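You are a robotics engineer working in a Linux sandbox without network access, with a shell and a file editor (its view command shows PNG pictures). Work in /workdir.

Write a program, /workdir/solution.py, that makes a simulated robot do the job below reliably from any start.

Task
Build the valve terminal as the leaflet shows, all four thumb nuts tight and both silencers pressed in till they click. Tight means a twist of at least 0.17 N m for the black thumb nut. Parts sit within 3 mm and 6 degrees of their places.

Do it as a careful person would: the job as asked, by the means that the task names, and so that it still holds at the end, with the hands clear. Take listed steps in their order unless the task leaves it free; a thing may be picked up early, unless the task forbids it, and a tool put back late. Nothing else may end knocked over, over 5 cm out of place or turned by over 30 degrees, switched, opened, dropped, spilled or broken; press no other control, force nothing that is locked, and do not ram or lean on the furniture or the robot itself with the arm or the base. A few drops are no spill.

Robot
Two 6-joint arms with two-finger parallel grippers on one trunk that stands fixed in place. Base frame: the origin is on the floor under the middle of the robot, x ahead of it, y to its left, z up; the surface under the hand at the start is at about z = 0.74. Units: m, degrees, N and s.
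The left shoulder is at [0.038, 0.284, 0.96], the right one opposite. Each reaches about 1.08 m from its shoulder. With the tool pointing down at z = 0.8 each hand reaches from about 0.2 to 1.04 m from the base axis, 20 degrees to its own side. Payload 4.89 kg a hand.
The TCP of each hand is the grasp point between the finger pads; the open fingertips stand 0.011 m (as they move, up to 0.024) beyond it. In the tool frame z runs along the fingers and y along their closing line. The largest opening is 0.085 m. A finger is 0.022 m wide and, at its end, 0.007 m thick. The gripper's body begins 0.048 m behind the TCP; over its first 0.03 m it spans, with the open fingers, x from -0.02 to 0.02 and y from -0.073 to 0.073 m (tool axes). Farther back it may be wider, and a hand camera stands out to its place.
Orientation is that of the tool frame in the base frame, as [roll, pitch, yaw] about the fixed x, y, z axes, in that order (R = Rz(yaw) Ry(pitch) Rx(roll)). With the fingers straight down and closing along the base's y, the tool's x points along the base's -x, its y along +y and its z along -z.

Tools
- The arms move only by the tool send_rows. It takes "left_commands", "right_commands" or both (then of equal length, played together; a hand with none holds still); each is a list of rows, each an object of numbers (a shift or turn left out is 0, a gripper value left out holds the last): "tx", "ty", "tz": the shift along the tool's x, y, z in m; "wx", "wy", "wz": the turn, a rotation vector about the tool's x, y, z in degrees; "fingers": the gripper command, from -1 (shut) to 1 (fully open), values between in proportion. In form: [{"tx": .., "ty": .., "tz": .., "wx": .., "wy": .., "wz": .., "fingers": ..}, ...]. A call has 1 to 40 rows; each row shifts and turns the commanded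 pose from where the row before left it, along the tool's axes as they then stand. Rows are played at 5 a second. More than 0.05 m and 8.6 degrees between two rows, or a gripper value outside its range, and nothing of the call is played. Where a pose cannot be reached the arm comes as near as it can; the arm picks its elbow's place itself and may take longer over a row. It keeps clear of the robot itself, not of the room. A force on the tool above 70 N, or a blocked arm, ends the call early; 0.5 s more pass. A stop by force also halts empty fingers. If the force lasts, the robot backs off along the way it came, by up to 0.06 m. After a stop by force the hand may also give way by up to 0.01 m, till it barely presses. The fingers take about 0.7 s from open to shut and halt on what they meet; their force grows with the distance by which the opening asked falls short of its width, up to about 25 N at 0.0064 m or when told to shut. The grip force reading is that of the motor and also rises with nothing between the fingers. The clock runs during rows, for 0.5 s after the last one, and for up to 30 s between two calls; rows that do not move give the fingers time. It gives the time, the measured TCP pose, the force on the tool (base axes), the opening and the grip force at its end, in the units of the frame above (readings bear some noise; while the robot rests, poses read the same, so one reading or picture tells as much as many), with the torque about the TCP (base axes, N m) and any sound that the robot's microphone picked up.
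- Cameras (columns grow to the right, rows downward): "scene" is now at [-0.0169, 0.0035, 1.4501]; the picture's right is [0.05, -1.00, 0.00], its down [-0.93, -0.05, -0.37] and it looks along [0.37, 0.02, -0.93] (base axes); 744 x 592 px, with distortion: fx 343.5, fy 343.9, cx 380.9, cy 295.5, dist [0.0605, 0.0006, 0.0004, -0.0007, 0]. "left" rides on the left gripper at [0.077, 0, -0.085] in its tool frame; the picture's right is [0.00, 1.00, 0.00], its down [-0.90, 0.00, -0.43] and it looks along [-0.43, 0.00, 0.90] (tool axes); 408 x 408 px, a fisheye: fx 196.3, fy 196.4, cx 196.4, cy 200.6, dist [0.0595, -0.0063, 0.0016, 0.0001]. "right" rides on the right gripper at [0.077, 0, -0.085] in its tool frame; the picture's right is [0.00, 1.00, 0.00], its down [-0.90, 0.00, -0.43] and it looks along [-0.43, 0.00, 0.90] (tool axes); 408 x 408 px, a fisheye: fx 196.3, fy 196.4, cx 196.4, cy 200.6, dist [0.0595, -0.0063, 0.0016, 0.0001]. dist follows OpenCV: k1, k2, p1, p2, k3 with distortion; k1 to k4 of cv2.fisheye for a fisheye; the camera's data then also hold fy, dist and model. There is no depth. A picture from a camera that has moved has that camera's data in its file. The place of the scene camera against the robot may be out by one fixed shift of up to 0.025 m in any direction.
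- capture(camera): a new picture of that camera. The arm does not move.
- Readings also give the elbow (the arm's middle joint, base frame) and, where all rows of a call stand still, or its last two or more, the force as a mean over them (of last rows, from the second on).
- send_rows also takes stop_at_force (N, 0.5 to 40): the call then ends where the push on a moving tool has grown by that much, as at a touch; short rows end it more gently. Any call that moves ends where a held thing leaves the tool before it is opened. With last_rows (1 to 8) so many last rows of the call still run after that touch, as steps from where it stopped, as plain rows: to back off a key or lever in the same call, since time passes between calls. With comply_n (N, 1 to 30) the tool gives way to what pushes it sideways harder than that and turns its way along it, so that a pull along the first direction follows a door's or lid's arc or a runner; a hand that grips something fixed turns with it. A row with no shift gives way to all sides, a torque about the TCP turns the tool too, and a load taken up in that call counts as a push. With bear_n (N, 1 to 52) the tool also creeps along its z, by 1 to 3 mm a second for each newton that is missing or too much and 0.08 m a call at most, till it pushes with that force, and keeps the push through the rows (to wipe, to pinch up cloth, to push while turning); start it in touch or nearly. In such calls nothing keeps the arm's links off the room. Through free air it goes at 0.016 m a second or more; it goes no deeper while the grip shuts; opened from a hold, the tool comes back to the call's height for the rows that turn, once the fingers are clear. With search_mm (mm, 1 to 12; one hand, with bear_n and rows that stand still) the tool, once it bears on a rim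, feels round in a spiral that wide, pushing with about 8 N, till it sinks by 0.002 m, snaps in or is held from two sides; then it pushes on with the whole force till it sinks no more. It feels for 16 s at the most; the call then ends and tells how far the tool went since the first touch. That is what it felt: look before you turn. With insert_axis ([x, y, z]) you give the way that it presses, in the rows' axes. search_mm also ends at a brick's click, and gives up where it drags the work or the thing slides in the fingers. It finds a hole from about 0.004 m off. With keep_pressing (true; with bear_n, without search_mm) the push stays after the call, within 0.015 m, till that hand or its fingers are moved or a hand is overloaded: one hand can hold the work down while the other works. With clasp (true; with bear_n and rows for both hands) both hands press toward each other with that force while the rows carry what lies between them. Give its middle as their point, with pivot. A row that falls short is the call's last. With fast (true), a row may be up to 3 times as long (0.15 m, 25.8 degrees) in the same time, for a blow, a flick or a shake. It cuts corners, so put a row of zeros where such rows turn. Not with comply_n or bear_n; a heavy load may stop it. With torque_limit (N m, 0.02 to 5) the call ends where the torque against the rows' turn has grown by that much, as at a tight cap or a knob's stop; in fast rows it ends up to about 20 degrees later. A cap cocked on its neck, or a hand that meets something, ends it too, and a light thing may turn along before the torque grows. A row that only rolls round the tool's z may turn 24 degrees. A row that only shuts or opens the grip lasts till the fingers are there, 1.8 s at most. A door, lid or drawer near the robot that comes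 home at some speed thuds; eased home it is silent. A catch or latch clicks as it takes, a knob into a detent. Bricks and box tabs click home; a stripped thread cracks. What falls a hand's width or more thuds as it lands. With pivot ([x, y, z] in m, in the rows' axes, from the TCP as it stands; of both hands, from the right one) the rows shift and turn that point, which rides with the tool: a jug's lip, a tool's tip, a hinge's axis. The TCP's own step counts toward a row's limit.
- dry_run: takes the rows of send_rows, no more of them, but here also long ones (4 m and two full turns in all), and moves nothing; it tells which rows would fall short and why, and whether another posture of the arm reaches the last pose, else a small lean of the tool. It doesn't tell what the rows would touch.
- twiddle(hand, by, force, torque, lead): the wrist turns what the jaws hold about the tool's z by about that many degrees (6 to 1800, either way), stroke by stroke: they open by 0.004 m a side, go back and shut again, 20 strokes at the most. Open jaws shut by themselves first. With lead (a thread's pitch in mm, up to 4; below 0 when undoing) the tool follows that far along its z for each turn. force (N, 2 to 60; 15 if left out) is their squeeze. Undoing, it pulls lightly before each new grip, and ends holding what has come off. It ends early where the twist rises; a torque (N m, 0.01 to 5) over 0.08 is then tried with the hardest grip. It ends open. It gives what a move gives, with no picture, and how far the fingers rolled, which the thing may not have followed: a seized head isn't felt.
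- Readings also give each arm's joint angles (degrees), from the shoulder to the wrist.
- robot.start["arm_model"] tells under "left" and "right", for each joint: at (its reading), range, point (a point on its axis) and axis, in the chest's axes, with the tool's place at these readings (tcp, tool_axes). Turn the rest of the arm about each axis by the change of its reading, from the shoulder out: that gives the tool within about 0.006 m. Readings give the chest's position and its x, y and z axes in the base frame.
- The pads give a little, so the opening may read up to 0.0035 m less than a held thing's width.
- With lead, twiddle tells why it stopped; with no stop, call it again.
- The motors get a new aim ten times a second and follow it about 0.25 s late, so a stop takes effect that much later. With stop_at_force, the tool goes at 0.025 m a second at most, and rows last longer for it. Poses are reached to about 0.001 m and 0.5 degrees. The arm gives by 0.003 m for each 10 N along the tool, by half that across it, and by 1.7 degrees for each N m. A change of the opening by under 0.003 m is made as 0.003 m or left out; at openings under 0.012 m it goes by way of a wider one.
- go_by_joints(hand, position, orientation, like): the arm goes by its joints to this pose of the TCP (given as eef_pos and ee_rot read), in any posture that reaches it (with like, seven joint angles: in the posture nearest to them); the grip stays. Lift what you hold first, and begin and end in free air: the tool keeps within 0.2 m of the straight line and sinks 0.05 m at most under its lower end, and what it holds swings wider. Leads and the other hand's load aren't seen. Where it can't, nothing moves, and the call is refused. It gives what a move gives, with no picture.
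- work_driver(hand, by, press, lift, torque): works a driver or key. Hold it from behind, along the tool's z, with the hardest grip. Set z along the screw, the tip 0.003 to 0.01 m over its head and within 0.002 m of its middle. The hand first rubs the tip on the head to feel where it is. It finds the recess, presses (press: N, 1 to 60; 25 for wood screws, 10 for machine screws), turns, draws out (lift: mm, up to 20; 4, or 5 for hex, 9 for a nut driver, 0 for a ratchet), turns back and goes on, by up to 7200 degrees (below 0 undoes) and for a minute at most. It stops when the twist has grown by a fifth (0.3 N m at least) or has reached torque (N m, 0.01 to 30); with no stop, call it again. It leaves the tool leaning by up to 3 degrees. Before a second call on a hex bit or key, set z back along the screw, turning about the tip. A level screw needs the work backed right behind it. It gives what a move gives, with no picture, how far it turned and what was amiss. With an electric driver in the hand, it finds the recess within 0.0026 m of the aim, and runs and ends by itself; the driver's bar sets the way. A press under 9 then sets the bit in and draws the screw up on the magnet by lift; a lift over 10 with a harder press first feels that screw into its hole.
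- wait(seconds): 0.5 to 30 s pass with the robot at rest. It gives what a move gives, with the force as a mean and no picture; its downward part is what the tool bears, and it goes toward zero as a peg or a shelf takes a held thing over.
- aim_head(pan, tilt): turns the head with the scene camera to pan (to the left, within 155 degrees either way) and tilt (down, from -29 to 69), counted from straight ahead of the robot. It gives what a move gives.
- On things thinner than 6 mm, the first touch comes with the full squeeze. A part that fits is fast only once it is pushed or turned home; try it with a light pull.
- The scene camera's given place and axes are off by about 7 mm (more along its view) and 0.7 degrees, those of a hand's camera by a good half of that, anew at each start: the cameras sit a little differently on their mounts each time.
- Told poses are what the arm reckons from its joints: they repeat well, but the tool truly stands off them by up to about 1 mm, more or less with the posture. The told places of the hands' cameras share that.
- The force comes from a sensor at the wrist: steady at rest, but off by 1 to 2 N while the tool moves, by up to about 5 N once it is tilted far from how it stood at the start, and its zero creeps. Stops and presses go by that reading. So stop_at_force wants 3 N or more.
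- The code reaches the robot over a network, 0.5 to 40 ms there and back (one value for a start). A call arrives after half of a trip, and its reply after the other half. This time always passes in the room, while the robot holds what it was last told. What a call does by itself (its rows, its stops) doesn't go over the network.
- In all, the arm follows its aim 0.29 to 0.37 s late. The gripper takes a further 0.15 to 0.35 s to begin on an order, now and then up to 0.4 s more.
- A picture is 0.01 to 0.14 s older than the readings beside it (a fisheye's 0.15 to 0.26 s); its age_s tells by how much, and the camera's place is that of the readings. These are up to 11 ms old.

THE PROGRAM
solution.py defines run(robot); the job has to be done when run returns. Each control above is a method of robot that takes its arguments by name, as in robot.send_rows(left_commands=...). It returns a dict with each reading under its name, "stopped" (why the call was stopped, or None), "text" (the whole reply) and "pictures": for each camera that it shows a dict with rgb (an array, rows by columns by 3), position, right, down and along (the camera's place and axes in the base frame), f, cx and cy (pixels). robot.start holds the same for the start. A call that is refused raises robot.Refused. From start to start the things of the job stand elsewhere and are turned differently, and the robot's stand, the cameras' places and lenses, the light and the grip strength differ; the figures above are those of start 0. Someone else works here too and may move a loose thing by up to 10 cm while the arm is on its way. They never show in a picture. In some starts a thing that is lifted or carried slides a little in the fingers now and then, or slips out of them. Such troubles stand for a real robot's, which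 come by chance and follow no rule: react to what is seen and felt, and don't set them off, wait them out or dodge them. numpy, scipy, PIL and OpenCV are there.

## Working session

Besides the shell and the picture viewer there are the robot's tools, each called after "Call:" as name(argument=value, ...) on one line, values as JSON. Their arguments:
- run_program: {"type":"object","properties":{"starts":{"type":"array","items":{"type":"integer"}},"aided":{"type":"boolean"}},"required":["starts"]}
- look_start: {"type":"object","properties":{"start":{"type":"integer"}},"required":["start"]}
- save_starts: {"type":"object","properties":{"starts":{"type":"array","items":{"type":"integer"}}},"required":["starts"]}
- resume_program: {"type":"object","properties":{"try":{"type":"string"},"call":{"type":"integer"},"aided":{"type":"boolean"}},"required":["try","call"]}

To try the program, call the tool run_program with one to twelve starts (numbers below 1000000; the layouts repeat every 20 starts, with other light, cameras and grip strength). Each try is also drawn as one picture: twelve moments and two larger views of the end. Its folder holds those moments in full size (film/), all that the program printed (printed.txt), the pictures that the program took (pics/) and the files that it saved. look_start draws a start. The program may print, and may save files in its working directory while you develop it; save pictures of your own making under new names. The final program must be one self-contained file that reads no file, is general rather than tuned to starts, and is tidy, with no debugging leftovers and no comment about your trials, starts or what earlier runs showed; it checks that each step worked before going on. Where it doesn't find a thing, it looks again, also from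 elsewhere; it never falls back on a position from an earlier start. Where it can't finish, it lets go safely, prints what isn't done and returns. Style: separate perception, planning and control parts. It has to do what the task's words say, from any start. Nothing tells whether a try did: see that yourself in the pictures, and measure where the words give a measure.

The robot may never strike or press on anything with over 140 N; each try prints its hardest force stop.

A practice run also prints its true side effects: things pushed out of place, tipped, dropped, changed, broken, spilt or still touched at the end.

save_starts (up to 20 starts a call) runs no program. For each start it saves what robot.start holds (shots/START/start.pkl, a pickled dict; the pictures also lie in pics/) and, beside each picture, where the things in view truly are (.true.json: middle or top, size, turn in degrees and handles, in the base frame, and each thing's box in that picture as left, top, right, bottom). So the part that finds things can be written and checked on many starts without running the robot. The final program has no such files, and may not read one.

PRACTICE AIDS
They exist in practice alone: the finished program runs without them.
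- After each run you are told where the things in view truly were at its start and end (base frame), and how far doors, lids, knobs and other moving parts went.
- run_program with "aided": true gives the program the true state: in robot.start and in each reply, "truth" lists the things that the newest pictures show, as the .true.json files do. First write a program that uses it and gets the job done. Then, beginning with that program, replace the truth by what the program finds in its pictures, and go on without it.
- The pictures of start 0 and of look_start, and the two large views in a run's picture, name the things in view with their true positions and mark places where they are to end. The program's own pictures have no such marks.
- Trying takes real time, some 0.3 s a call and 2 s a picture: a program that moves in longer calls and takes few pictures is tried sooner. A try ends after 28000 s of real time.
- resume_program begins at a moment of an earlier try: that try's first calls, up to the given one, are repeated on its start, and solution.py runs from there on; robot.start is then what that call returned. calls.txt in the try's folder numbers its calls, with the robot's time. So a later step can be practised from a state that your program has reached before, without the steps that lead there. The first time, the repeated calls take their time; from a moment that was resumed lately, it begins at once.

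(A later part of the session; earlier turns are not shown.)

```bash
cd /workdir/dev; cat src/k_arm.py src/l_space.py src/m_grasps.py src/p_hand.py
```

```text
class Arm:
    """Kinematics of one arm in its elbow-up posture."""

    def __init__(self, model, chest):
        points, axes = np.array(model["point"]) + chest, np.array(model["axis"])
        self.side = -axes[0][2]
        self.base = points[0]
        self.range = np.delete(np.array(model["range"]), 2, axis=0)
        across = axes[1]
        in_plane = lambda v: np.linalg.norm(np.cross(v, across))
        self.upper = in_plane(points[3] - points[1])
        self.fore = in_plane(points[4] - points[3])
        tcp, along = np.array(model["tcp"]) + chest, np.array(model["tool_axes"])[2]
        self.tool = (tcp - points[5]) @ along
        wrist = tcp - self.tool * along
        self.link = (wrist - points[5]) @ axes[5] * self.side
        self.offset = (wrist - self.base) @ across
        self.park = pointing_down((0.38, 0.36 * self.side, 1.42))
        mirrored = lambda point: pose(point * (1, -1, 1))
        self.surroundings = [Body(ARM_COLUMN, pose(self.base)), Body(ARM_COLUMN, mirrored(self.base)),
                             Body(UPPER_ARM, mirrored(self.solve(self.park)[1][0])),
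                             Body(PARKED_ARM, mirrored(self.park[:3, 3]))]

    def allows(self, joints):
        """Whether the joints keep clear of their ends, and the elbow is neither straight nor folded."""
        return np.all((joints > self.range[:, 0] + 5) & (joints < self.range[:, 1] - 5)) and 14 < joints[2] < 149

    def strain(self, tool):
        """How awkward a tool pose is: about 0 for an easy one, infinite where it is out of reach."""
        solution = self.solve(tool)
        if not solution or not self.allows(solution[0]):
            return np.inf
        inward, _, elbow, _, _, roll = solution[0]
        return ((lean_of(tool) / 45) ** 3 + abs(roll) / 400 + max(0, inward - 35) / 50
                + max(0, elbow - 130, 45 - elbow) / 25)

    def solve(self, tool):
        """Joint angles and the chain of joint centres for a tool pose; None if out of reach."""
        along = tool[:3, 2]
        wrist = tool[:3, 3] - self.tool * along
        reach = wrist - self.base
        radius = np.hypot(*reach[:2])
        if radius < abs(self.offset) + 0.02:
            return None
        pan = np.arctan2(reach[1], reach[0]) - np.arcsin(self.offset / radius)
        out, across = np.array([np.cos(pan), np.sin(pan), 0]), np.array([-np.sin(pan), np.cos(pan), 0])
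        link = unit(np.cross(along, across))
        target = reach - self.link * link
        r, h = target @ out, target[2]
        bend = (r * r + h * h - self.upper ** 2 - self.fore ** 2) / (2 * self.upper * self.fore)
        if abs(bend) > 1:
            return None
        elbow = np.arccos(bend)
        lift = np.arctan2(r, h) - np.arctan2(self.fore * np.sin(elbow), self.upper + self.fore * bend)
        pitch = np.arctan2(-link[2], link @ out)
        roll = np.arctan2(tool[:3, 1] @ link, -tool[:3, 0] @ link)
        joints = np.degrees([-self.side * pan, lift, elbow, lift + elbow - pitch,
                             np.arccos(-self.side * (along @ across)), -self.side * roll])
        shoulder = self.base + self.offset * across
        knee = self.upper * (np.sin(lift) * out + np.cos(lift) * Z)
        chain = np.array([shoulder, shoulder + knee, self.base + knee,
                          self.base + r * out + h * Z, self.base + target, wrist])
        return joints, chain


def glide(arm, start, goal, step=0.04, turn=8.0):
    """Poses in small steps from start to goal, rolling the way that the last joint allows."""
    def coordinates(tool):
        lean = swing(-Z, tool[:3, 2])
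        yaw = heading((spin(-lean) @ tool[:3, :3] @ FINGERS_DOWN)[:, 0])
        solution = arm.solve(tool)
        if solution:
            rolled = arm.side * (solution[0][5] - solution[0][0])
            yaw = rolled + wrap(yaw - rolled)
        return np.r_[tool[:3, 3], lean, yaw]

    first = coordinates(start)
    change = coordinates(goal) - first
    angle = np.linalg.norm(change[3:6]) + abs(change[6])
    count = int(np.ceil(max(np.linalg.norm(change[:3]) / step, angle / turn, 0.5)))
    return [pose(c[:3], spin(c[3:6]) @ spin(Z * c[6]) @ FINGERS_DOWN)
            for c in first + change * np.arange(1, count + 1)[:, None] / count]


class Space:
    """Where a hand can go among the obstacles, with its opening and with its load (in the tool frame)."""

    ARM_RADIUS = 0.05
    TRAVEL_ROOM = 0.02

    def __init__(self, arm, obstacles, width, load=None):
        self.arm, self.obstacles, self.load = arm, obstacles + arm.surroundings, load
        self.hand = hand_shape(round(width / MM))

    def room(self, tool, limit=0.01):
        """The smallest gap to an obstacle, at most limit; negative also where the arm does not reach."""
        solution = self.arm.solve(tool)
        if not solution or not self.arm.allows(solution[0]):
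            return -1.0
        chain = solution[1][2:]
        links = np.vstack([np.linspace(a, b, 5) for a, b in zip(chain, chain[1:])])
        moving = [Body(self.hand, tool)] + ([Body(self.load.shape, tool @ self.load.pose)] if self.load else [])
        for obstacle in self.obstacles:
            near = obstacle.shape.distance(carry(inverse(obstacle.pose), links), limit + self.ARM_RADIUS)
            limit = min(limit, near - self.ARM_RADIUS, *(body.distance(obstacle, limit) for body in moving))
            if limit < -0.005:
                break
        return limit

    def passes(self, start, goal, room):
        """Whether the straight way keeps that much room, and the roll goes without a jump."""
        poses = [start] + glide(self.arm, start, goal, step=0.02)
        if any(self.room(tool, room + MM) < room for tool in poses[1:]):
            return False
        rolls = [solution[0][5] for solution in map(self.arm.solve, poses) if solution]
        return np.all(abs(np.diff(rolls)) < 90)

    def route(self, start, goal):
        """The corners of a way up, across and down from start to goal; None if there is none."""
        leaving, arriving = (np.clip(self.room(end), 0, 0.01) - 0.003 for end in (start, goal))
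        far = np.linalg.norm(goal[:2, 3] - start[:2, 3]) > 0.2
        lowest = max(min(start[2, 3], goal[2, 3]), TABLE_HEIGHT + 0.15 * far)
        for height in lowest + np.array([0, 0.02, 0.045, 0.08, 0.13, 0.2, 0.28]):
            up, over = raised(start, height), raised(goal, height)
            if not (self.passes(start, up, leaving) and self.passes(over, goal, arriving)):
                continue
            midway = glide(self.arm, up, over)
            midway = midway[len(midway) // 2]
            outward = unit((midway[:3, 3] - self.arm.base) * (1, 1, 0))
            for detour in (0, -0.08, 0.1, -0.16, 0.2):
                across = [up, shifted(midway, outward * detour), over] if detour else [up, over]
                if all(self.passes(a, b, self.TRAVEL_ROOM) for a, b in zip(across, across[1:])):
                    return across + [goal]
        return None

    def viewpoints(self, start, target, distance, merit):
        """Free tool poses whose camera has the target in clear view, the best first.

        merit rates a tool pose and the direction from the target to the camera."""
        screens = [body for body in self.obstacles if body.shape.distance(carry(inverse(body.pose), [target]), 1) > 0.004]
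        options = []
        for yaw, lean, aside, farther in itertools.product(
                range(0, 360, 30), (0, 14, -14, 28, -28, -42), (0, 0.5, -0.5), (1, 1.25, 1.6)):
            tool = pointing_down((0, 0, 0), yaw, lean)
            sight = (tool @ CAMERA_MOUNT)[:3, :3] @ unit(np.array([aside, -0.42, 1]))
            tool[:3, 3] = target - sight * distance * farther - carry(tool, CAMERA_MOUNT[:3, 3])
            effort = gap(start, tool)[1] / 600 + abs(lean) / 200 + (farther - 1)
            options.append((effort - merit(tool, -sight), tool))
        for _, tool in sorted(options, key=lambda option: option[0]):
            eye = carry(tool, CAMERA_MOUNT[:3, 3])
            if self.room(tool, 0.03) > self.TRAVEL_ROOM + 0.003 and not any(body.hides(eye, target) for body in screens):
                yield tool


STAND_OFF = 0.065
STEEPEST = 62
FINGER_ROOM = 0.0015
SPREAD_TO_TAKE, SPREAD_TO_LET_GO = 0.012, 0.008


@dataclass(eq=False)
class Grasp:
    """The tool's pose in a part's frame, and the directions that may point up when the part is set down so."""
    pose: np.ndarray
    width: float
    cost: float
    stands: list


@functools.lru_cache(maxsize=None)
def grasps_of(kind):
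    part, grasps = Body(kind.shape, pose()), []
    for rank, (axis, width, point, depths) in enumerate(kind.pinches):
        for angle, side, depth in itertools.product(range(0, 360, 15), (1, -1), depths):
            along = spin(axis * angle) @ np.roll(axis, 1)
            tool = pose(np.array(point) * MM + along * (depth * MM - fingertip(width * MM)),
                        np.c_[np.cross(side * axis, along), side * axis, along])
            if Body(hand_shape(width + 3), tool).distance(part, MM) < 0:
                continue
            for yaw in range(0, 180, 30) if kind.round and not axis[2] else [0]:
                spun = turned(Z * yaw) @ tool
                hand = carry(spun, hand_shape(width).corners)
                stands = [up for up in kind.stands if angle_between(-spun[:3, 2], np.array(up)) < STEEPEST
                          and (hand @ up).min() > (kind.shape.corners @ up).min() + FINGER_ROOM]
                grasps.append(Grasp(spun, width * MM, 0.3 * rank + 0.06 * (depths[0] - depth), stands))
    return grasps


@functools.lru_cache(maxsize=None)
def leads_to_slot(kind, grasp, moves):
    """Whether a part taken with this grasp may be mounted in so many moves, if nothing is in the way."""
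    if moves == 1:
        return lean_of(grasp.pose) < kind.slot_lean
    return any(stands_ready(kind, up, moves - 1) for up in grasp.stands)


@functools.lru_cache(maxsize=None)
def stands_ready(kind, up, moves):
    return any(up in grasp.stands and leads_to_slot(kind, grasp, moves) for grasp in grasps_of(kind))


def can_grip(arm, obstacles, tool, width, spread):
    """Whether the hand can go along its fingers to this pose, shut there, and rise."""
    opened, shut = Space(arm, obstacles, width + spread), Space(arm, obstacles, width)
    return (all(shut.room(shifted(tool, Z * height)) > FINGER_ROOM for height in (0, 0.02, 0.05, 0.09))
            and all(opened.room(backed(tool, distance)) > FINGER_ROOM for distance in (0, 0.02, 0.04, STAND_OFF)))


@dataclass(eq=False)
class Transfer:
    """One arm takes a part with a grasp and brings it to a pose: into its slot if final, else onto the mat."""
    arm: Arm
    grasp: Grasp
    target: np.ndarray
    final: bool


class Planner:
    """Finds ways to bring a part to a slot; it is set down and taken anew where it must be turned or handed on."""

    def __init__(self, bench, part, slot, penalties):
        self.bench, self.part, self.slot, self.penalties = bench, part, slot, penalties
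        self.obstacles = bench.obstacles(without=part)

    def transfers(self):
        """First moves that lead to the slot, the best first. A tilted part is first put on level ground."""
        for moves in range(1 if is_level(self.part, 4) else 2, 5):
            yield from self.search(self.part.pose, moves)

    def search(self, frame, moves):
        kind, options = self.part.kind, []
        for grasp in grasps_of(kind):
            tool = frame @ grasp.pose
            if lean_of(tool) < STEEPEST and leads_to_slot(kind, grasp, moves):
                leans = [lean_of(grasp.pose)] if moves == 1 else [
                    angle_between(-grasp.pose[:3, 2], np.array(up)) for up in self.stands(grasp, moves)]
                cost = grasp.cost + (min(leans) / 45) ** 3
                options += [(cost + arm.strain(tool) + penalty(tool), arm, grasp) for arm, penalty in self.penalties.items()]
        options.sort(key=lambda option: option[0])
        options[:40] = sorted(options[:40], key=lambda option: option[0] + self.tightness(frame, option[2]))
        dead_ends = []
        for cost, arm, grasp in options:
            tool = frame @ grasp.pose
            if np.isinf(cost) or dead_ends.count(arm) >= 6:
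                continue
            if not can_grip(arm, self.obstacles, tool, grasp.width, SPREAD_TO_TAKE):
                continue
            if moves == 1:
                targets = self.seats(arm, grasp, tool)
            else:
                targets = (spot for up in self.stands(grasp, moves)
                           for spot in itertools.islice(self.spots(arm, grasp, tool, up), 4)
                           if any(self.search(spot, moves - 1)))
            for target in itertools.islice(targets, 2):
                yield Transfer(arm, grasp, target, moves == 1)
            dead_ends.append(arm)

    def tightness(self, frame, grasp):
        """From 0 where the open fingers have room among the other loose parts, to 0.5 where they touch one."""
        hand = Body(hand_shape(round((grasp.width + SPREAD_TO_TAKE) / MM)), frame @ grasp.pose)
        others = [other for other in self.bench.loose if other is not self.part]
        return 0.5 - 0.1 * min([0.005] + [hand.distance(other, 0.005) for other in others]) / MM

    def stands(self, grasp, moves):
        return [up for up in grasp.stands if stands_ready(self.part.kind, up, moves - 1)]

    def reachable(self, arm, grasp, tool, frames):
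        """Those of the part's poses at which the hand can let go of it, the easiest first."""
        effort = lambda frame: arm.strain(frame @ grasp.pose) + gap(tool, frame @ grasp.pose)[1] / 300
        return (frame for frame in sorted(frames, key=effort)
                if can_grip(arm, self.obstacles, frame @ grasp.pose, grasp.width, SPREAD_TO_LET_GO))

    def seats(self, arm, grasp, tool):
        yaws = range(0, 360, 15) if self.part.kind.round else [0]
        return self.reachable(arm, grasp, tool, [self.bench.seat(self.slot) @ turned(Z * yaw) for yaw in yaws])

    def free_points(self):
        """Points on the mat with room round them, the best first."""
        points = carry(self.bench.mat.pose, list(itertools.product(np.arange(-0.34, 0.35, 0.04), np.arange(-0.1, 0.11, 0.04), [0])))
        things = [carry(body.pose, body.shape.skin) for body in self.obstacles[1:]]
        things = np.vstack([skin[skin[:, 2] > MAT_TOP + 0.003] for skin in things])
        room = np.array([np.linalg.norm((things - point)[:, :2], axis=1).min() for point in points])
        inside = [self.bench.manifold.shape.distance(carry(inverse(self.bench.manifold.pose), [point]), MM) < MM for point in points + Z * 0.01]
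        cost = (0.15 * np.linalg.norm(points - self.part.middle, axis=1) - room.clip(0, 0.09)
                + 0.15 * np.linalg.norm(points[:, :2] - (0.5, 0), axis=1))
        return [points[index] for index in np.argsort(cost) if room[index] > 0.035 and not inside[index]]

    def spots(self, arm, grasp, tool, up):
        """Poses on the mat to set the part down in, with the direction up pointing upward."""
        kind, tried = self.part.kind, []
        for point in self.free_points:
            if any(np.linalg.norm(point - other) < 0.07 for other in tried):
                continue
            tried.append(point)
            parts = [lying(kind, np.array(up), yaw, point, MAT_TOP) for yaw in range(0, 360, 30)]
            frames = [part.pose for part in parts
                      if all(part.moved(Z * 0.012).distance(body, 0.02) > 0.01 for body in self.obstacles)]
            yield from itertools.islice(self.reachable(arm, grasp, tool, frames), 1)


def screwing_range(arm, obstacles, tool, width):
    """The widest range of yaws, from the highest down, through which an upright hand can roll at a place."""
    solution, spaces = arm.solve(tool), [Space(arm, obstacles, width + spread) for spread in (0, SPREAD_TO_LET_GO)]
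    if not solution:
        return []
    free = lambda yaw: all(space.room(pointing_down(tool[:3, 3] + Z * height, yaw)) > 0.003
                           for space in spaces for height in (0, 0.03))
    yaws = np.arange(144, -145, -6) - arm.side * solution[0][0]
    return max((list(run) for is_free, run in itertools.groupby(yaws, free) if is_free), key=len, default=[])


# =====================================================================================
# Control
# =====================================================================================

class Setback(Exception):
    """A step did not work out as planned."""


@dataclass(eq=False)
class Load(Part):
    """A held part; its pose is in the tool frame."""
    grasp: Grasp = None


class Hand:
    """One arm with its gripper and camera. Its aim is the pose that the arm was last told to take."""

    def __init__(self, robot, name):
        self.robot, self.name, self.reply = robot, name, robot.start
        self.arm = Arm(robot.start["arm_model"][name], np.array(robot.start["chest position"]))
        self.aim, self.load, self.camera, self.snaps = self.tool, None, None, 0

    def reading(self, key):
        return self.reply[f"{self.name}_{key}"]

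    @property
    def tool(self):
        return pose(self.reading("eef_pos"), Rotation.from_euler("xyz", self.reading("ee_rot"), degrees=True).as_matrix())

    @property
    def width(self):
        return self.load.grasp.width if self.load else self.reading("width")

    @property
    def twist(self):
        """The torque with which the hand turns something clockwise, with the sensor's offset."""
        return self.reading("torque")[2]

    def holds(self, width):
        return -0.0045 < self.reading("width") - width < 0.0025 and self.reading("grasp_force") > 2

    def space(self, obstacles):
        return Space(self.arm, obstacles, self.width, self.load)

    def rows(self, poses):
        steps = [inverse(a) @ b for a, b in zip([self.aim, *poses], poses)]
        return [dict(zip(("tx", "ty", "tz", "wx", "wy", "wz"), np.r_[step[:3, 3], spin_of(step[:3, :3])].tolist()))
                for step in steps]

    def path(self, corners, step=0.04, turn=8.0, pause=1):
        poses = []
        for start, corner in zip([self.aim, *corners], corners):
            if not alike(start, corner, 1e-5, 0.01):
                poses += glide(self.arm, start, corner, step, turn) + [corner] * pause
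        return poses or [self.aim]

    def send(self, rows, **options):
        """Play rows. Tells whether the robot stopped them early."""
        self.reply = self.robot.send_rows(**{f"{self.name}_commands": rows}, **options)
        self.snaps += "heard: snap" in self.reply["text"]
        if self.load and not self.holds(self.load.grasp.width):
            name, self.aim, self.load = self.load.kind.name, self.tool, None
            raise Setback(f"the {name} slipped out of the fingers")
        return bool(self.reply["stopped"])

    def play(self, poses, **options):
        for first in range(0, len(poses), 40):
            batch = poses[first:first + 40]
            stopped = self.send(self.rows(batch), **options)
            self.aim = batch[-1]
            if stopped or not alike(self.aim, self.tool, 0.02, 10):
                return True
        return False

    def rest(self):
        """Wait till the arm stands still."""
        for _ in range(5):
            before = self.tool
            self.reply = self.robot.wait(seconds=0.5)
            if alike(before, self.tool, 0.0003, 0.15):
                return

    def reaches(self, *corners):
        """Whether the robot can follow a way without meeting itself."""
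        rows = self.rows(self.path(corners, step=0.1, turn=25, pause=0))
        return len(rows) <= 40 and "every row" in self.robot.dry_run(**{f"{self.name}_commands": rows})["text"]

    def move(self, *corners):
        """Go through free air, and make sure of having arrived."""
        for way in (corners, corners[-1:], corners[-1:]):
            stopped = self.play(self.path(way, pause=2))
            if stopped or gap(self.aim, self.tool)[0] > MM:
                self.rest()
            distance, angle = gap(self.aim, self.tool)
            if not stopped and distance < 1.2 * MM and angle < 0.7:
                error = inverse(self.aim) @ self.tool
                self.aim = self.aim @ pose(0.3 * error[:3, 3], spin(0.3 * spin_of(error[:3, :3])))
                return
            self.aim = self.tool
            if stopped:
                break
        if stopped or distance > 3 * MM:
            raise Setback("the arm did not get where it was sent")

    def travel(self, goal, obstacles):
        """Go round the obstacles to a pose. Tells whether there was a way."""
        route = self.space(obstacles).route(self.aim, goal)
        if not route or not self.reaches(*route):
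            return False
        self.move(*route)
        return True

    def feel(self, goal, step=MM, force=4):
        """Go straight toward a pose till something is touched. Tells whether that happened."""
        way = unit(goal[:3, 3] - self.aim[:3, 3])
        touched = self.play(self.path([goal], step), stop_at_force=force)
        if touched:
            self.aim = shifted(goal, way * ((self.tool - goal)[:3, 3] @ way))
        return touched

    def roll(self, angle, per_row=24, advance=0.0, **options):
        """Turn about the fingers' axis, clockwise from above if positive. Gives the angle turned."""
        count, before = int(np.ceil(abs(angle) / per_row)) or 1, self.reading("joint angles")[-1]
        if self.send([{"wz": float(angle / count), "tz": float(advance / count)}] * count + [{}] * 2, **options):
            self.rest()
            self.aim = self.tool
        else:
            self.aim = self.aim @ pose(Z * advance, spin(Z * angle))
        return abs(self.reading("joint angles")[-1] - before)

    def bear(self, force):
        self.send([{}] * 5, bear_n=force)
        self.aim = shifted(self.aim, Z * (self.tool - self.aim)[2, 3])

    def set_opening(self, width):
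        self.send([{"fingers": float(2 * width / 0.085 - 1)}])

    def let_go(self, width):
        self.load = None
        self.set_opening(width)

    def withdraw(self, distance=STAND_OFF):
        self.move(backed(self.aim, distance))

    def picture(self):
        self.rest()
        data = self.robot.capture(camera=self.name)["pictures"][self.name]
        self.camera = self.camera or Camera(data, CAMERA_MOUNT)
        return Picture(data["rgb"], self.camera, self.tool, hand_shape(round(self.width / MM)))
```

```bash
cd /workdir/dev; cat src/d_picture.py src/e_survey.py
```

```text
# =====================================================================================
# Perception
# =====================================================================================

class Camera:
    """A lens, its place on its carrier, and the colour that the mat has in its pictures."""

    FISHEYE_FIELD = 231

    def __init__(self, data, mount):
        self.mount, self.teal = mount, self.mat_colour(data["rgb"])
        height, width = data["rgb"].shape[:2]
        lens = np.array([[data["f"], 0, data["cx"]], [0, data["fy"], data["cy"]], [0, 0, 1]])
        fisheye = data["model"] == "fisheye"
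        self.size = (640, 640) if fisheye else (width, height)
        self.focal = data["f"] * (1.1 if fisheye else 1)
        self.centre = np.array(self.size) / 2
        straight = np.array([[self.focal, 0, self.centre[0]], [0, self.focal, self.centre[1]], [0, 0, 1]])
        self.maps = (cv2.fisheye if fisheye else cv2).initUndistortRectifyMap(
            lens, np.array(data["dist"], float), np.eye(3), straight, self.size, cv2.CV_32FC1)
        u, v = self.maps
        self.field = (u > 2) & (u < width - 3) & (v > 2) & (v < height - 3)
        if fisheye:
            self.field &= np.hypot(u - data["cx"], v - data["cy"]) < self.FISHEYE_FIELD

    @staticmethod
    def mat_colour(rgb):
        colours = cv2.blur(rgb, (5, 5)).reshape(-1, 3).astype(np.float32)
        red, green, blue = colours.T
        teal = (green > 35) & (red < 0.8 * green) & (red > 0.5 * green) & (abs(blue - 0.96 * green) < 0.16 * green)
        return np.median(colours[teal], axis=0) if teal.sum() > 300 else np.float32((64, 94, 90))


class Picture:
    """An undistorted picture. The carrier is the pose of what the camera rides on."""

    def __init__(self, rgb, camera, carrier, hand=None):
        self.camera, self.carrier = camera, carrier
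        self.rgb = cv2.remap(rgb.astype(np.float32), *camera.maps, cv2.INTER_CUBIC)
        self.clear = camera.field.copy()
        if hand:
            self.clear &= ~self.mask(carrier, hand.hull[:-1], grow=3)

    @property
    def pose(self):
        return self.carrier @ self.camera.mount

    @property
    def eye(self):
        return self.pose[:3, 3]

    def pixels(self, local):
        return local[..., :2] / np.maximum(local[..., 2:], 0.002) * self.camera.focal + self.camera.centre

    def project(self, points):
        return self.pixels(carry(inverse(self.pose), points))

    @staticmethod
    def read(image, pixels):
        """The values of an image at a list of pixels; zero outside."""
        column, row = np.round(pixels).astype(int).T
        inside = (column >= 0) & (column < image.shape[1]) & (row >= 0) & (row < image.shape[0])
        values = np.zeros((len(pixels),) + image.shape[2:], image.dtype)
        values[inside] = image[row[inside], column[inside]]
        return values

    def outlines(self, frame, solids):
        """For each solid the pixels whose convex hull it covers."""
        into = inverse(self.pose) @ frame
        for solid in solids:
            corners = carry(into, solid.corners)
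            depth = corners[:, 2:] - 0.01
            if depth.min() < 0:
                ahead = depth[:, 0] > 0
                share = depth[ahead, None] / (depth[ahead, None] - depth[~ahead])
                cuts = corners[ahead, None] * (1 - share) + corners[~ahead] * share
                corners = np.vstack([corners[ahead], *cuts])
            yield self.pixels(corners)

    def mask(self, frame, solids, grow=0):
        """The pixels that these solids cover, grown by so many pixels."""
        canvas = np.zeros(self.clear.shape, np.uint8)
        for outline in self.outlines(frame, solids):
            fill(canvas, outline, 1)
        spread = cv2.dilate if grow > 0 else cv2.erode
        return spread(canvas, np.ones((3, 3), np.uint8), iterations=abs(grow)) > 0

    def paints(self):
        """For each paint, how much each pixel looks like it, from -100 to 100.

        Bare mat and wood speak fully against a paint; other things less, as they may stand in front."""
        colour = cv2.GaussianBlur(self.rgb, (0, 0), 0.8).clip(0) / self.camera.teal * np.float32((0.63, 0.9, 0.9))
        red, green, blue = cv2.split(np.log(colour + 0.05))
        warm, cold, light = red - green, blue - green, np.log(colour.mean(axis=2) + 0.05)
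        tint, hue = np.hypot(warm, cold), 0.55 * warm + cold
        margins = {
            "teal": [(0.17 - np.hypot(warm + 0.35, cold)) / 0.07, (light + 1) / 0.2],
            "wood": [(0.14 - np.hypot(warm - 0.15, cold + 0.3)) / 0.06, (light + 0.8) / 0.2],
            "blue": [(cold - 0.26) / 0.12],
            "green": [(-cold - 0.21) / 0.09, (-warm - 0.18) / 0.1],
            "orange": [(warm - 0.36) / 0.1, -hue / 0.08],
            "red": [(warm - 0.3) / 0.12, hue / 0.08],
            "yellow": [(-cold - 0.15) / 0.1, (warm + 0.15) / 0.1, (0.4 - warm) / 0.1],
            "black": [np.maximum((0.19 - tint) / 0.07, (-light - 1.1 - np.maximum(tint, 2.5 * tint - 0.6)) / 0.2),
                      (0.1 - light) / 0.5],
            "grey": [(0.21 - tint) / 0.07, (light + 0.62) / 0.2]}
        paints = {paint: np.min(rules, axis=0).clip(-1, 1) for paint, rules in margins.items()}
        paints["black"] = cv2.dilate(paints["black"], np.ones((3, 3), np.uint8))
        floor = -0.3 - 0.7 * np.maximum(paints["teal"], paints.pop("wood")).clip(0)
        paints = {paint: (100 * np.maximum(likeness, floor) * self.clear).astype(np.int8)
                  for paint, likeness in paints.items()}
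        return {**paints, "print": paints["grey"], "lettering": paints["red"]}


def fill(canvas, pixels, value):
    if len(pixels):
        cv2.fillConvexPoly(canvas, cv2.convexHull((pixels * 4 + 0.5).astype(np.int32)), value, shift=2)


def visible_edges(body, picture, others):
    """Points on the edges of a body that the picture shows, and the edges' directions."""
    eye = carry(inverse(body.pose), picture.eye)
    points, tangents = [], []
    for solid in body.shape.solids:
        one, other = np.sum(solid.faces * (solid.points - eye), axis=2) < 0
        seen = np.where(solid.smooth, one ^ other, one | other) & solid.sharp
        points.append(carry(body.pose, solid.points[seen]))
        tangents.append(solid.tangents[seen] @ body.pose[:3, :3].T)
    points, tangents = np.vstack(points), np.vstack(tangents)
    seen = picture.read(picture.clear, picture.project(points))
    for blocker in [body, *others]:
        seen &= ~blocker.hides(picture.eye, points)
    return points[seen], tangents[seen]


def find_edges(picture, pixels, normals, reach):
    """How far along each normal the nearest strong step in colour lies, and a weight for it."""
    steps = np.arange(-reach - 1.5, reach + 1.51, 0.5)
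    line = pixels[:, None] + steps[None, :, None] * normals[:, None]
    beside = (normals[:, None, ::-1] * (1, -1))
    profile = sum(cv2.remap(picture.rgb, (line + k * beside).astype(np.float32), None, cv2.INTER_CUBIC)
                  for k in (-1, 0, 1)) / 3
    rise, steps = np.linalg.norm(profile[:, 4:] - profile[:, :-4], axis=2), steps[2:-2]
    peak = (rise * np.exp(-0.5 * (steps / reach) ** 2))[:, 1:-1].argmax(axis=1) + 1
    before, top, after = (rise[np.arange(len(peak)), peak + k] for k in (-1, 0, 1))
    nudge = 0.5 * (before - after) / np.minimum(before - 2 * top + after, -1e-6)
    return steps[peak] + 0.5 * nudge.clip(-1, 1), np.clip((top - 7) / 22, 0, 1) * (abs(nudge) < 1)


def fit_edges(body, pictures, others, slack, axes=np.eye(3), reach=4, calibrate=False):
    """Move a body till its edges lie on those in the pictures.

    slack tells how far it may be expected to shift along and turn about the axes.  With calibrate,
    the mount of the pictures' camera is corrected too.  Gives the share of the edges that agree."""
    stiffness = 1 / np.r_[slack, [0.003] * 3, [0.4] * 3] ** 2
    total, share = np.zeros(12), 0.0
    for reach in [reach] * 3 + [max(2, reach / 2)] * 2 + [1.5] * 2:
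        rows, middle = [], body.middle
        for picture in pictures:
            points, tangents = visible_edges(body, picture, others)
            if not len(points):
                continue
            pixels = picture.project(points)
            normals = unit(picture.project(points + tangents * 1e-4) - pixels)[:, ::-1] * (1, -1)
            pull = np.stack([np.sum((picture.project(points + axis * 1e-5) - pixels) * normals, axis=1) / 1e-5
                             for axis in np.eye(3)], axis=1)
            lens = -picture.pose[:3, :3] * calibrate
            rows.append(np.c_[pull @ axes, np.radians(np.cross(points - middle, pull)) @ axes,
                              pull @ lens, np.radians(np.cross(points - picture.eye, pull)) @ lens,
                              np.transpose(find_edges(picture, pixels, normals, reach))])
        if not rows:
            return 0.0
        slopes, misses, strengths = np.split(np.vstack(rows), [12, 13], axis=1)
        step = np.zeros((12, 1))
        for _ in range(5):
            weighted = slopes * strengths / (1 + ((misses - slopes @ step) / (0.25 * reach)) ** 2)
            step = np.linalg.solve(weighted.T @ slopes + np.diag(stiffness),
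                                   weighted.T @ misses - (stiffness * total)[:, None])
        shift, turn, mount_shift, mount_turn = step.reshape(4, 3)
        body.pose = body.moved(axes @ shift, axes @ turn).pose
        if calibrate:
            pictures[0].camera.mount = pictures[0].camera.mount @ pose(mount_shift, spin(mount_turn))
        total += step.ravel()
        share = np.mean((strengths > 0.1) & (abs(misses) < 0.8))
    return share


def climb(rate, steps, halvings):
    """The change, in multiples of the steps and of their halves, that a rating likes best."""
    change = np.zeros(len(steps))
    best = rate(change)
    for level in range(halvings + 1):
        for _ in range(12):
            before = best
            for step in np.diag(steps)[np.nonzero(steps)] / 2 ** level:
                for trial in (change + step, change - step):
                    value = rate(trial)
                    if value > best:
                        best, change = value, trial
                        break
            if best == before:
                break
    return change


class Survey:
    """The paint in some pictures that no known thing accounts for."""

    def __init__(self, pictures):
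        self.paints = {picture: dict(picture.paints) for picture in pictures}

    def cancel(self, picture, mask, paints):
        maps = self.paints[picture]
        for paint in paints:
            maps[paint] = np.where(mask & (maps[paint] > 0), 0, maps[paint])

    def confine(self, mat):
        """Disregard the floor, the wall and the neighbours' benches."""
        for picture in self.paints:
            self.cancel(picture, ~picture.mask(mat.pose, [WORK_AREA]), ("black", "grey", "print"))

    def explain(self, body, grow=2):
        for picture, maps in self.paints.items():
            for paint in {solid.paint for solid in body.shape.solids}:
                mask = picture.mask(body.pose, [s for s in body.shape.solids if s.paint == paint], grow)
                self.cancel(picture, mask & ((picture.paints[paint] > 0) | (paint == "print")), list(maps))

    def views(self, point, count):
        """The nearest pictures that have the point in view."""
        seeing = [picture for picture in self.paints if picture.read(picture.clear, picture.project([point]))[0]]
        return sorted(seeing, key=lambda picture: np.linalg.norm(picture.eye - point))[:count]

    def match(self, body, picture):
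        """How many pixels speak for the body standing there, less those that speak against it."""
        eye = carry(inverse(body.pose), picture.eye)
        solids = sorted(body.shape.hull, key=lambda solid: -np.sum((solid.middle - eye) ** 2))
        solids += [solid for solid in body.shape.solids if solid.mark and solid.lid @ (eye - solid.middle) > 0]
        outlines = list(picture.outlines(body.pose, solids))
        pixels = np.vstack(outlines)
        if not len(pixels):
            return 0.0
        low, high = (np.clip(corner, 0, picture.camera.size).astype(int)
                     for corner in (pixels.min(axis=0), pixels.max(axis=0) + 2))
        if np.any(high <= low):
            return 0.0
        canvas = np.zeros((high - low)[::-1], np.uint8)
        numbers = {solid.paint: number for number, solid in enumerate(solids, 1)}
        for solid, outline in zip(solids, outlines):
            fill(canvas, outline - low, numbers[solid.paint])
        window = np.s_[low[1]:high[1], low[0]:high[0]]
        return sum(cv2.sumElems(self.paints[picture][paint][window] * (canvas == number))[0]
                   for paint, number in numbers.items()) / 100

    def rate(self, body, pictures=None):
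        return sum(self.match(body, picture) for picture in pictures or self.paints)

    def adjust(self, body, steps, halvings, pictures=None, axes=np.eye(3)):
        """The body moved, in steps along and about the axes, to where it matches best."""
        moved = lambda change: body.moved(axes @ change[:3], axes @ change[3:])
        return moved(climb(lambda change: self.rate(moved(change), pictures), steps, halvings))

    def place(self, guesses, steps, halvings=3, tries=3):
        """The best match near one of the guesses."""
        guesses = sorted(guesses, key=self.rate, reverse=True)[:tries]
        return max((self.adjust(guess, steps, halvings) for guess in guesses), key=self.rate)

    def quality(self, body, pictures):
        """From 1 for a clean match down to 0, also where the same paint goes on all round."""
        area, around = 1, []
        for picture in pictures:
            inner, near, far = (picture.mask(body.pose, body.shape.hull, grow) & picture.clear for grow in (0, 3, 7))
            area += inner.sum()
            around += list(self.paints[picture][body.shape.solids[0].paint][far & ~near] > 0)
        return self.rate(body, pictures) / area - np.mean(around or [0])


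def lying(kind, up, yaw, point, ground):
    """A part lying at that point with its direction up pointing upward."""
    rotation = spin(Z * yaw) @ spin(swing(up, Z))
    frame = pose(point - rotation @ kind.shape.middle, rotation)
    return Part(kind.shape, shifted(frame, Z * (ground - carry(frame, kind.shape.corners)[:, 2].min())), kind)


class Terrain:
    """The height of what a loose part may rest on, in cells over the work area."""

    CELL = 0.004

    def __init__(self, mat, bodies):
        self.frame, self.low = mat.pose, WORK_AREA.corners.min(axis=0)[:2]
        self.supports = [Body(TABLE, mat.pose), mat, *bodies]
        u, v = np.meshgrid(*(np.arange(a, b, self.CELL) for a, b in zip(self.low, WORK_AREA.corners.max(axis=0))))
        self.heights = np.full(u.shape, TABLE_HEIGHT, np.float32)
        broad = [carry(body.pose, solid.corners) for body in self.supports for solid in body.shape.hull
                 if np.ptp(solid.corners, axis=0)[:2].min() > 0.022]
        for corners in sorted(broad, key=lambda corners: corners[:, 2].max()):
            fill(self.heights, self.cells(corners), corners[:, 2].max())
        self.points = carry(mat.pose, np.stack([u, v, 0 * u], axis=-1))
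        self.points[..., 2] = self.heights

    def cells(self, points):
        return (carry(inverse(self.frame), points)[..., :2] - self.low) / self.CELL

    def rest(self, kind, up, yaw, point):
        return lying(kind, up, yaw, point, Picture.read(self.heights, self.cells([point]))[0])

    def uneven(self, point):
        ring = point + 0.02 * np.array([X, Y, -X, -Y])
        return np.ptp(Picture.read(self.heights, self.cells(ring))) > 0.002

    def gap(self, body):
        """How far a body is from just touching its support."""
        return abs(min(body.distance(support, 0.02) for support in self.supports))


FLAT = np.array([0.006, 0.006, 0.004, 0, 0, 12])
FREE = np.array([0.003, 0.003, 0.003, 8, 8, 8])
SHIFT = np.array([0.003, 0.003, 0.004, 0, 0, 0])


def likely_poses(survey, terrain, kind, point, pictures):
    """Ways for a part of this kind to lie at about that point."""
    rate = lambda part: survey.rate(part, pictures)
    for halvings in (0, 1):
        guesses = []
        for up in kind.rests:
            yaws = [0] if kind.round and up[2] else range(0, 360, 20)
            guesses += sorted((terrain.rest(kind, up, yaw, point) for yaw in yaws), key=rate)[-1 - halvings:]
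        flat = sorted((survey.adjust(guess, FLAT, halvings, pictures) for guess in guesses), key=rate)
        point = flat[-1].middle
    flat = [survey.adjust(part, FLAT / 4, 1, pictures) for part in flat[-4:]]
    tilted = [survey.adjust(part, FREE, 2, pictures) for part in flat]
    if kind.slants and terrain.uneven(point):
        tilted += sorted((survey.adjust(terrain.rest(kind, spin(Y * slant) @ Z, yaw, point), SHIFT, 1, pictures)
                          for slant in (90, *kind.slants) for yaw in range(0, 360, 30)), key=rate)[-24:]
    return flat + tilted


MARK_COLOURS = {"black": (-0.5, -0.5, -0.5), "yellow": (1.5, 0, -1.5), "lettering": (-1, 1, 0)}


def mark_evidence(part, pictures):
    """Above zero where the holes, the lamp and the lettering show at their places; below where they fail to."""
    total = 0.0
    for picture, mark in itertools.product(pictures, part.shape.solids):
        middle = carry(part.pose, mark.middle)
        sight = picture.eye - middle
        facing = part.pose[:3, :3] @ mark.lid @ unit(sight)
        if not mark.mark or mark.paint not in MARK_COLOURS or facing < 0.3 or part.hides(picture.eye, middle):
            continue
        radius = np.ptp(mark.corners, axis=0)[:2].min() / 2
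        rim = mark.corners - mark.middle
        inner, outer = (picture.project(carry(part.pose, mark.middle + offsets))
                        for offsets in (rim / 3, rim + unit(rim) * radius * 0.8))
        if picture.read(picture.clear, outer).all():
            inside, outside = (np.log(np.median(picture.read(picture.rgb, p), axis=0).clip(0) + 6) for p in (inner, outer))
            total += np.clip((inside - outside) @ MARK_COLOURS[mark.paint] - 0.15, -0.15, 0.3) * facing / (sight @ sight)
    return total / sum(1 / np.sum((picture.eye - part.middle) ** 2) for picture in pictures)


def is_level(part, tolerance=0.8):
    """Whether a part lies as it would on a flat surface."""
    slopes = np.degrees(np.arcsin(abs(part.pose[2, :3]).clip(0, 1)))
    return slopes.max() > 90 - tolerance or (part.kind.round and slopes[2] < tolerance)


def best_pose(survey, terrain, candidates, pictures, others):
    """The candidate, or its twin, that agrees best with the paint, the edges, the marks and the support."""
    candidates = sorted(candidates, key=lambda part: survey.rate(part, pictures), reverse=True)
    most, merits = max(1, survey.rate(candidates[0], pictures)), {}
    for part in candidates:
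        if merits and survey.rate(part, pictures) < 0.7 * most:
            break
        level = is_level(part) and not (part.kind.slants and terrain.uneven(part.middle) and abs(part.pose[2, 2]) < 0.5)
        tilt = 0.05 if level else 10
        agreement = fit_edges(part, pictures, others, [0.003, 0.003, 0.003, tilt, tilt, 8], reach=3)
        merit = (survey.rate(part, pictures) / most + agreement - 0.08 * (not level)
                 - 0.04 * max(0, terrain.gap(part) / MM - 1.5))
        for twin in [part] + [part.moved(0, part.pose[:3, :3] @ axis * 180) for axis in part.kind.twins]:
            merits[twin] = merit + 0.6 * mark_evidence(twin, pictures) + 0.02 * twin.pose[2, 2]
    part = max(merits, key=merits.get)
    if part.kind.round:
        part.pose = part.pose @ turned(Z * (heading(part.pose[2, :3]) - 90))
    part.quality = survey.quality(part, pictures)
    return part


def find_parts(survey, terrain, others, near=None):
    """The loose parts that the survey's pictures show, if wished only those near a point."""
    found = []
    probes = terrain.points[None] + np.array([0.009, 0.024])[:, None, None, None] * Z
    pixels = {picture: picture.project(probes.reshape(-1, 3)) for picture in survey.paints}
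    seen = sum(picture.read(picture.clear, where).astype(int) for picture, where in pixels.items())
    for paints in (["blue"], ["green"], ["orange"], ["red"], ["black", "grey"]):
        untried = (seen >= min(2, len(pixels))).reshape(probes.shape[:3])
        if near is not None:
            untried &= np.linalg.norm((probes - near)[..., :2], axis=-1) < 0.16
        for _ in range(20):
            votes = sum(np.max([picture.read(survey.paints[picture][paint], where) for paint in paints], axis=0) / 100
                        for picture, where in pixels.items())
            votes = (votes / np.maximum(seen, 1)).reshape(untried.shape).clip(-0.2)
            peaks = sum(share * ndimage.gaussian_filter(votes, (0, blur, blur)) for share, blur in ((1, 1.2), (0.5, 4)))
            cell = np.unravel_index((peaks * untried).argmax(), peaks.shape)
            if not untried[cell] or peaks[cell] < 0.25:
                break
            untried &= np.linalg.norm((probes - probes[cell])[..., :2], axis=-1) > 0.018
            pictures = survey.views(probes[cell], 4)
            candidates = [part for kind in KINDS if kind.paint in paints
                          for part in likely_poses(survey, terrain, kind, probes[cell], pictures)]
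            part = best_pose(survey, terrain, candidates, pictures, others + found)
            if part.quality > 0.3:
                found.append(part)
                survey.explain(part)
    return found
```

```bash
cd /workdir/dev; cat src/f_fixtures.py src/g_bench.py; cat rl.py; cat v1.py; cat x2.py
```

```text
def grid_of(shape, frame, xs, ys, yaws):
    return [Body(shape, frame @ pose((x, y, 0), spin(Z * yaw))) for x, y, yaw in itertools.product(xs, ys, yaws)]


SLIDE = np.array([0.02, 0.02, 0, 0, 0, 4])


def find_mat(picture):
    survey = Survey([picture])
    guesses = grid_of(MAT, pose(Z * MAT_TOP), np.arange(0.3, 1, 0.05), np.arange(-0.3, 0.31, 0.1), (-105, -90, -75))
    mat = survey.place(guesses, SLIDE)
    return mat if survey.quality(mat, [picture]) > 0.2 else None


def find_leaflet(picture, mat):
    survey = Survey([picture])
    survey.confine(mat)
    behind = shifted(mat.pose, Z * (TABLE_HEIGHT - MAT_TOP))
    return survey.place(grid_of(LEAFLET, behind, np.arange(-0.3, 0.31, 0.05), np.arange(0.26, 0.48, 0.04), [0]), SLIDE)


def find_manifold(pictures, mat, leaflet):
    """Roughly where the manifold stands on the mat; it may be the other way round."""
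    survey = Survey(pictures)
    survey.confine(mat)
    survey.explain(leaflet)
    guesses = grid_of(Shape(*MANIFOLD.hull[:2]), shifted(mat.pose, Z * (MANIFOLD_TOP - MAT_TOP)),
                      np.arange(-0.32, 0.33, 0.04), np.arange(-0.12, 0.13, 0.04), range(0, 180, 20))
    return Body(MANIFOLD, survey.place(guesses, SLIDE).pose)


def orient_manifold(manifold, pictures):
    """The manifold as close pictures show it, the right way round."""
    survey = Survey(pictures)
    guesses = [Body(MANIFOLD, manifold.pose @ turned(Z * yaw)) for yaw in (0, 180)]
    return survey.place(guesses, SLIDE, halvings=4)


def calibrate(manifold, pictures, others):
    """Correct a hand camera's mount from views of the manifold. Gives the share of edges that agree."""
    camera, survey = pictures[0].camera, Survey(pictures)
    moved = lambda change, by: manifold.moved((*change[:2], 0) - by, Z * change[2])
    change = climb(lambda c: sum(survey.match(moved(c, p.pose[:3, :3] @ c[3:]), p) for p in pictures),
                   np.array([0.004, 0.004, 2, 0.004, 0.004, 0.004]), 2)
    manifold.pose, camera.mount = moved(change, 0 * Z).pose, camera.mount @ pose(change[3:])
    for reach in (6, 3):
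        share = fit_edges(manifold, pictures, others, [0.01, 0.01, 2e-5, 1e-3, 1e-3, 3], reach=reach, calibrate=True)
    return share



class Bench:
    """What is known of the things on the table."""

    def __init__(self, picture, mat):
        self.mat = mat
        self.leaflet = find_leaflet(picture, mat)
        self.manifold = find_manifold([picture], mat, self.leaflet)
        self.loose = []
        self.filled = {}  # for each slot with a part in it, how high that stands above its place

    def seat(self, slot, height=0.0):
        return self.manifold.pose @ pose(np.array(slot.place) * MM + Z * height)

    @property
    def mounted(self):
        return [Body(slot.kind.shape, self.seat(slot, height)) for slot, height in self.filled.items()]

    @property
    def terrain(self):
        return Terrain(self.mat, [self.manifold, *self.mounted])

    def obstacles(self, without=None):
        return [Body(TABLE, self.mat.pose), self.mat, self.leaflet, self.manifold, *self.mounted,
                *(part for part in self.loose if part is not without)]

    def spares(self, kind):
        """The loose parts of a kind, and how many more there must be somewhere."""
        needed = sum(slot.kind is kind and slot not in self.filled for slot in LEAFLET_STEPS)
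        parts = sorted((part for part in self.loose if part.kind is kind), key=lambda part: -part.quality)[:needed]
        return parts, needed - len(parts)

    def survey(self, pictures):
        """A survey of the pictures in which all that is not loose is accounted for."""
        survey = Survey(pictures)
        survey.confine(self.mat)
        for body in (self.mat, self.leaflet, self.manifold, *self.mounted):
            survey.explain(body, grow=3)
        return survey

    def refine_furniture(self, pictures):
        survey = Survey(pictures)
        self.mat = survey.adjust(self.mat, SLIDE / 2, 4)
        survey.confine(self.mat)
        survey.explain(self.manifold)
        self.leaflet = survey.adjust(self.leaflet, SLIDE / 2, 3)

    def track_manifold(self, pictures, others=()):
        """Follow the manifold in close pictures. Tells whether it is about where it was."""
        trial = replace(self.manifold)
        slack = [0.002, 0.002, 1e-6, 1e-3, 1e-3, 0.7]
        if fit_edges(trial, pictures, [*self.mounted, *others], slack, reach=3) < 0.3:
            return False
        self.manifold.pose = trial.pose
        return True

    def regain_manifold(self, pictures):
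        """Find the manifold after it has been moved."""
        steps = np.arange(-0.12, 0.13, 0.03)
        self.manifold = Survey(pictures).place(grid_of(MANIFOLD, self.manifold.pose, steps, steps, (-25, 0, 25)), SLIDE, 4)
        return self.track_manifold(pictures)

    def update_parts(self, pictures, near=None):
        """Drop the parts that are gone, add new ones, and measure anew what lies at the point near."""
        survey = self.survey(pictures)

        def remains(part):
            if near is not None and np.linalg.norm(part.middle - near) < 0.02:
                return False
            views = [view for view in survey.views(part.middle, 4) if angle_between(view.eye - part.middle, Z) < 55
                     and not any(body.hides(view.eye, part.middle) for body in self.obstacles(without=part))]
            return len(views) < 2 or survey.quality(part, views) > -0.4

        self.loose = [part for part in self.loose if remains(part)]
        for part in self.loose:
            survey.explain(part)
        for part in find_parts(survey, self.terrain, [self.manifold, *self.mounted, *self.loose], near):
            self.loose = [other for other in self.loose if part.distance(other, MM) > -0.004] + [part]

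    def confirm(self, part, pictures):
        """Whether the last of the pictures still shows the part at its place; if so, that is refined."""
        if self.survey(pictures[-1:]).quality(part, pictures[-1:]) < 0.15:
            return False
        tilt = 0.05 if is_level(part) else 2
        others = [self.manifold, *self.mounted, *(other for other in self.loose if other is not part)]
        fit_edges(part, pictures, others, [0.002, 0.002, 0.001, tilt, tilt, 2], reach=3)
        return True

    def misfit(self, slot, pictures):
        """By what distance and angle the pictures show a part off its place in a slot."""
        guesses = [Body(slot.kind.shape, self.seat(slot, height)) for height in np.arange(0, slot.entry, 0.003)]
        part = best_by_edges(guesses, pictures, [self.manifold, *self.mounted], [0.001, 0.001, 0.001, 0.5, 0.5, 3])
        return gap(part.pose, self.seat(slot)) if Survey(pictures).quality(part, pictures) > 0.1 else (np.inf, 0)


def best_by_edges(guesses, pictures, others, slack, axes=np.eye(3)):
    """The guess that fits the edges best; a later one has to be clearly better than an earlier one."""
    best, most = None, -1
    for guess in guesses:
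        share = fit_edges(guess, pictures, others, slack, axes, reach=2)
        if share > most + 0.06:
            best, most = guess, share
    return best


def measure_load(load, picture):
    """The pose of a held part in the tool frame. It may have slid down between the pads, and tipped a little."""
    tool = picture.carrier
    held, closing = Body(load.shape, tool @ load.pose), tool[:3, 1]
    across = unit(np.cross(closing, Z))
    up = np.cross(across, closing)
    guesses = [replace(held)] + [held.moved(-up * drop, closing * tip)
                                 for tip in (0, -2.5, 2.5) for drop in np.arange(0.002, 0.013, 0.002)]
    fit = best_by_edges(guesses, [picture], [], [2e-4, 5e-5, 0.002, 0.05, 1, 0.05], np.c_[across, closing, up])
    return inverse(tool) @ fit.pose if np.linalg.norm(fit.middle - held.middle) > 0.0018 else load.pose
exec(open('lab.py').read())
K={k.name:k for k in KINDS}
class Run:
    def __init__(s,name):
        s.dir=glob.glob(f'/workdir/runs/{name}*')[0]; s.S=pickle.load(open(s.dir+'/shots.pkl','rb')); s.cams={}
        for x in s.S:
            if x['cam'] not in s.cams: s.cams[x['cam']]=Camera(x,np.eye(4) if x['cam']=='scene' else CAMERA_MOUNT)
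            if 'mount' in x: s.cams[x['cam']].mount=x['mount']
    def pic(s,i):
        x=s.S[i]; h=x['cam']
        if h=='scene': return Picture(x['rgb'],s.cams[h],pose(x['position'],ortho(np.stack([x['right'],x['down'],x['along']],1))))
        return Picture(x['rgb'],s.cams[h],tool_of(x['read'],h),hand_shape(round((x['load'][3] if 'load' in x else x['read'][h+'_width'])*1000)))
    def truth(s,i,word,near):
        T=[t for t in s.S[i]['truth'] if word in t['name']]
        return min(T,key=lambda t:np.linalg.norm(np.array(t['centre'])-near)) if T else None
exec(open('lab.py').read())
t=time.time()
for k in KINDS: 
    g=grasps_of(k); print(k.name,len(g),round(time.time()-t,1),{up:[m for m in (1,2,3) if stands_ready(k,up,m)][:1] for up in k.stands})
def kind_of(name): return [k for k in KINDS if k.name.split()[-1] in name and ('valve' not in name or k.name==name)][0]
for n in map(int,sys.argv[1:]):
    d=Data(n); b=Bench.__new__(Bench); b.mat=Body(MAT,d.B); b.leaflet=Body(LEAFLET,d.L); b.manifold=Body(MANIFOLD,d.Mfit); b.filled={}
    K={k.name:k for k in KINDS}; b.loose=[Part(K[nm].shape,po,K[nm],0.7) for nm,po in pickle.load(open(f'../tmp/found{n}.pkl','rb'))]
    for p in b.loose:
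        if p.kind.round: p.pose=p.pose@turned(Z*(heading(p.pose[2,:3])-90))
    st=d.D['start']; arms=[Arm(st['arm_model'][h],np.array(st['chest position'])) for h in HANDS]; print(n)
    for slot in LEAFLET_STEPS:
        ps=b.spares(slot.kind)[0]
        if not ps: continue
        p=min(ps,key=lambda p:np.linalg.norm(p.middle-b.seat(slot)[:3,3])); out=[]; t=time.time()
        for _ in range(5):
            tr=next(Planner(b,p,slot,{a:(lambda t:0) for a in arms}).transfers(),None)
            if not tr: out.append('NONE'); break
            out.append('%s w%.0f c%.2f lean %.0f>%.0f'%('LR'[arms.index(tr.arm)],tr.grasp.width*1e3,tr.grasp.cost,lean_of(p.pose@tr.grasp.pose),lean_of(tr.target@tr.grasp.pose)))
            p.pose=tr.target
            if tr.final: break
        b.loose.remove(p)
        if slot.kind is THUMB_NUT: out.append([6*len(screwing_range(a,b.obstacles(),pointing_down(b.seat(slot,0.0295)[:3,3]),0.025)) for a in arms])
        b.filled[slot]=0
        if len(out)>1 or 'c0.00 lean 0>0' not in out[0] or time.time()-t>2: print('   ',slot.name[:28],out,round(time.time()-t,1))
exec(open('rl.py').read())
rng=np.random.default_rng(0)
for name in ('015_start5','016_start5','016_start18'):
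  r=Run(name)
  for i,x in enumerate(r.S):
    if 'load' in x and not 'load' in r.S[i-1]:
        p=r.pic(i); k=K[x['load'][0]]; tool=p.carrier; t=r.truth(i,k.name.split()[-1],carry(tool@x['load'][1],k.shape.middle)); o=[]
        for up in (0,3,6):
            b=Body(k.shape,tool@measure_load(Body(k.shape,inverse(tool)@shifted(tool@x['load'][1],Z*up*MM)),p)); o.append(str(np.round((b.middle-t['centre'])*1e3,1))+' %.1f'%angle_between(b.pose[:3,2],Z))
        print(i,k.name[:9].ljust(9),t['tilt'],*o,sep='  ')
    if 'M' in x:
        b=Bench.__new__(Bench); b.filled={s:x['filled'][s.name] for s in LEAFLET_STEPS if s.name in x['filled']}; b.manifold=Body(MANIFOLD,x['M']); p=r.pic(i)
        if 'load' not in x and 'load' in r.S[i-1] and r.S[i-1]['load'][0]!='thumb nut':
            slot=next(s for s in LEAFLET_STEPS if s not in b.filled); d,a=b.misfit(slot,[p])
            q=Survey([p]).quality(Body(slot.kind.shape,b.seat(slot)),[p])
            nxt=LEAFLET_STEPS[LEAFLET_STEPS.index(slot)+1]
            sh=[]
            for _ in range(6):
                v=unit(rng.normal(size=3)*(1,1,0))*rng.uniform(0.008,0.06)
                sh.append(fit_edges(b.manifold.moved(v,Z*rng.normal()*3),[p],b.mounted,[0.002, 0.002, 1e-6, 1e-3, 1e-3, 0.7],reach=3))
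            print('     misfit',i,slot.name,'%.1f %.1f q %.2f'%(d*1e3,a,q),'empty next q %.2f'%Survey([p]).quality(Body(nxt.kind.shape,b.seat(nxt)),[p]),'displaced',np.round(sh,2))
```

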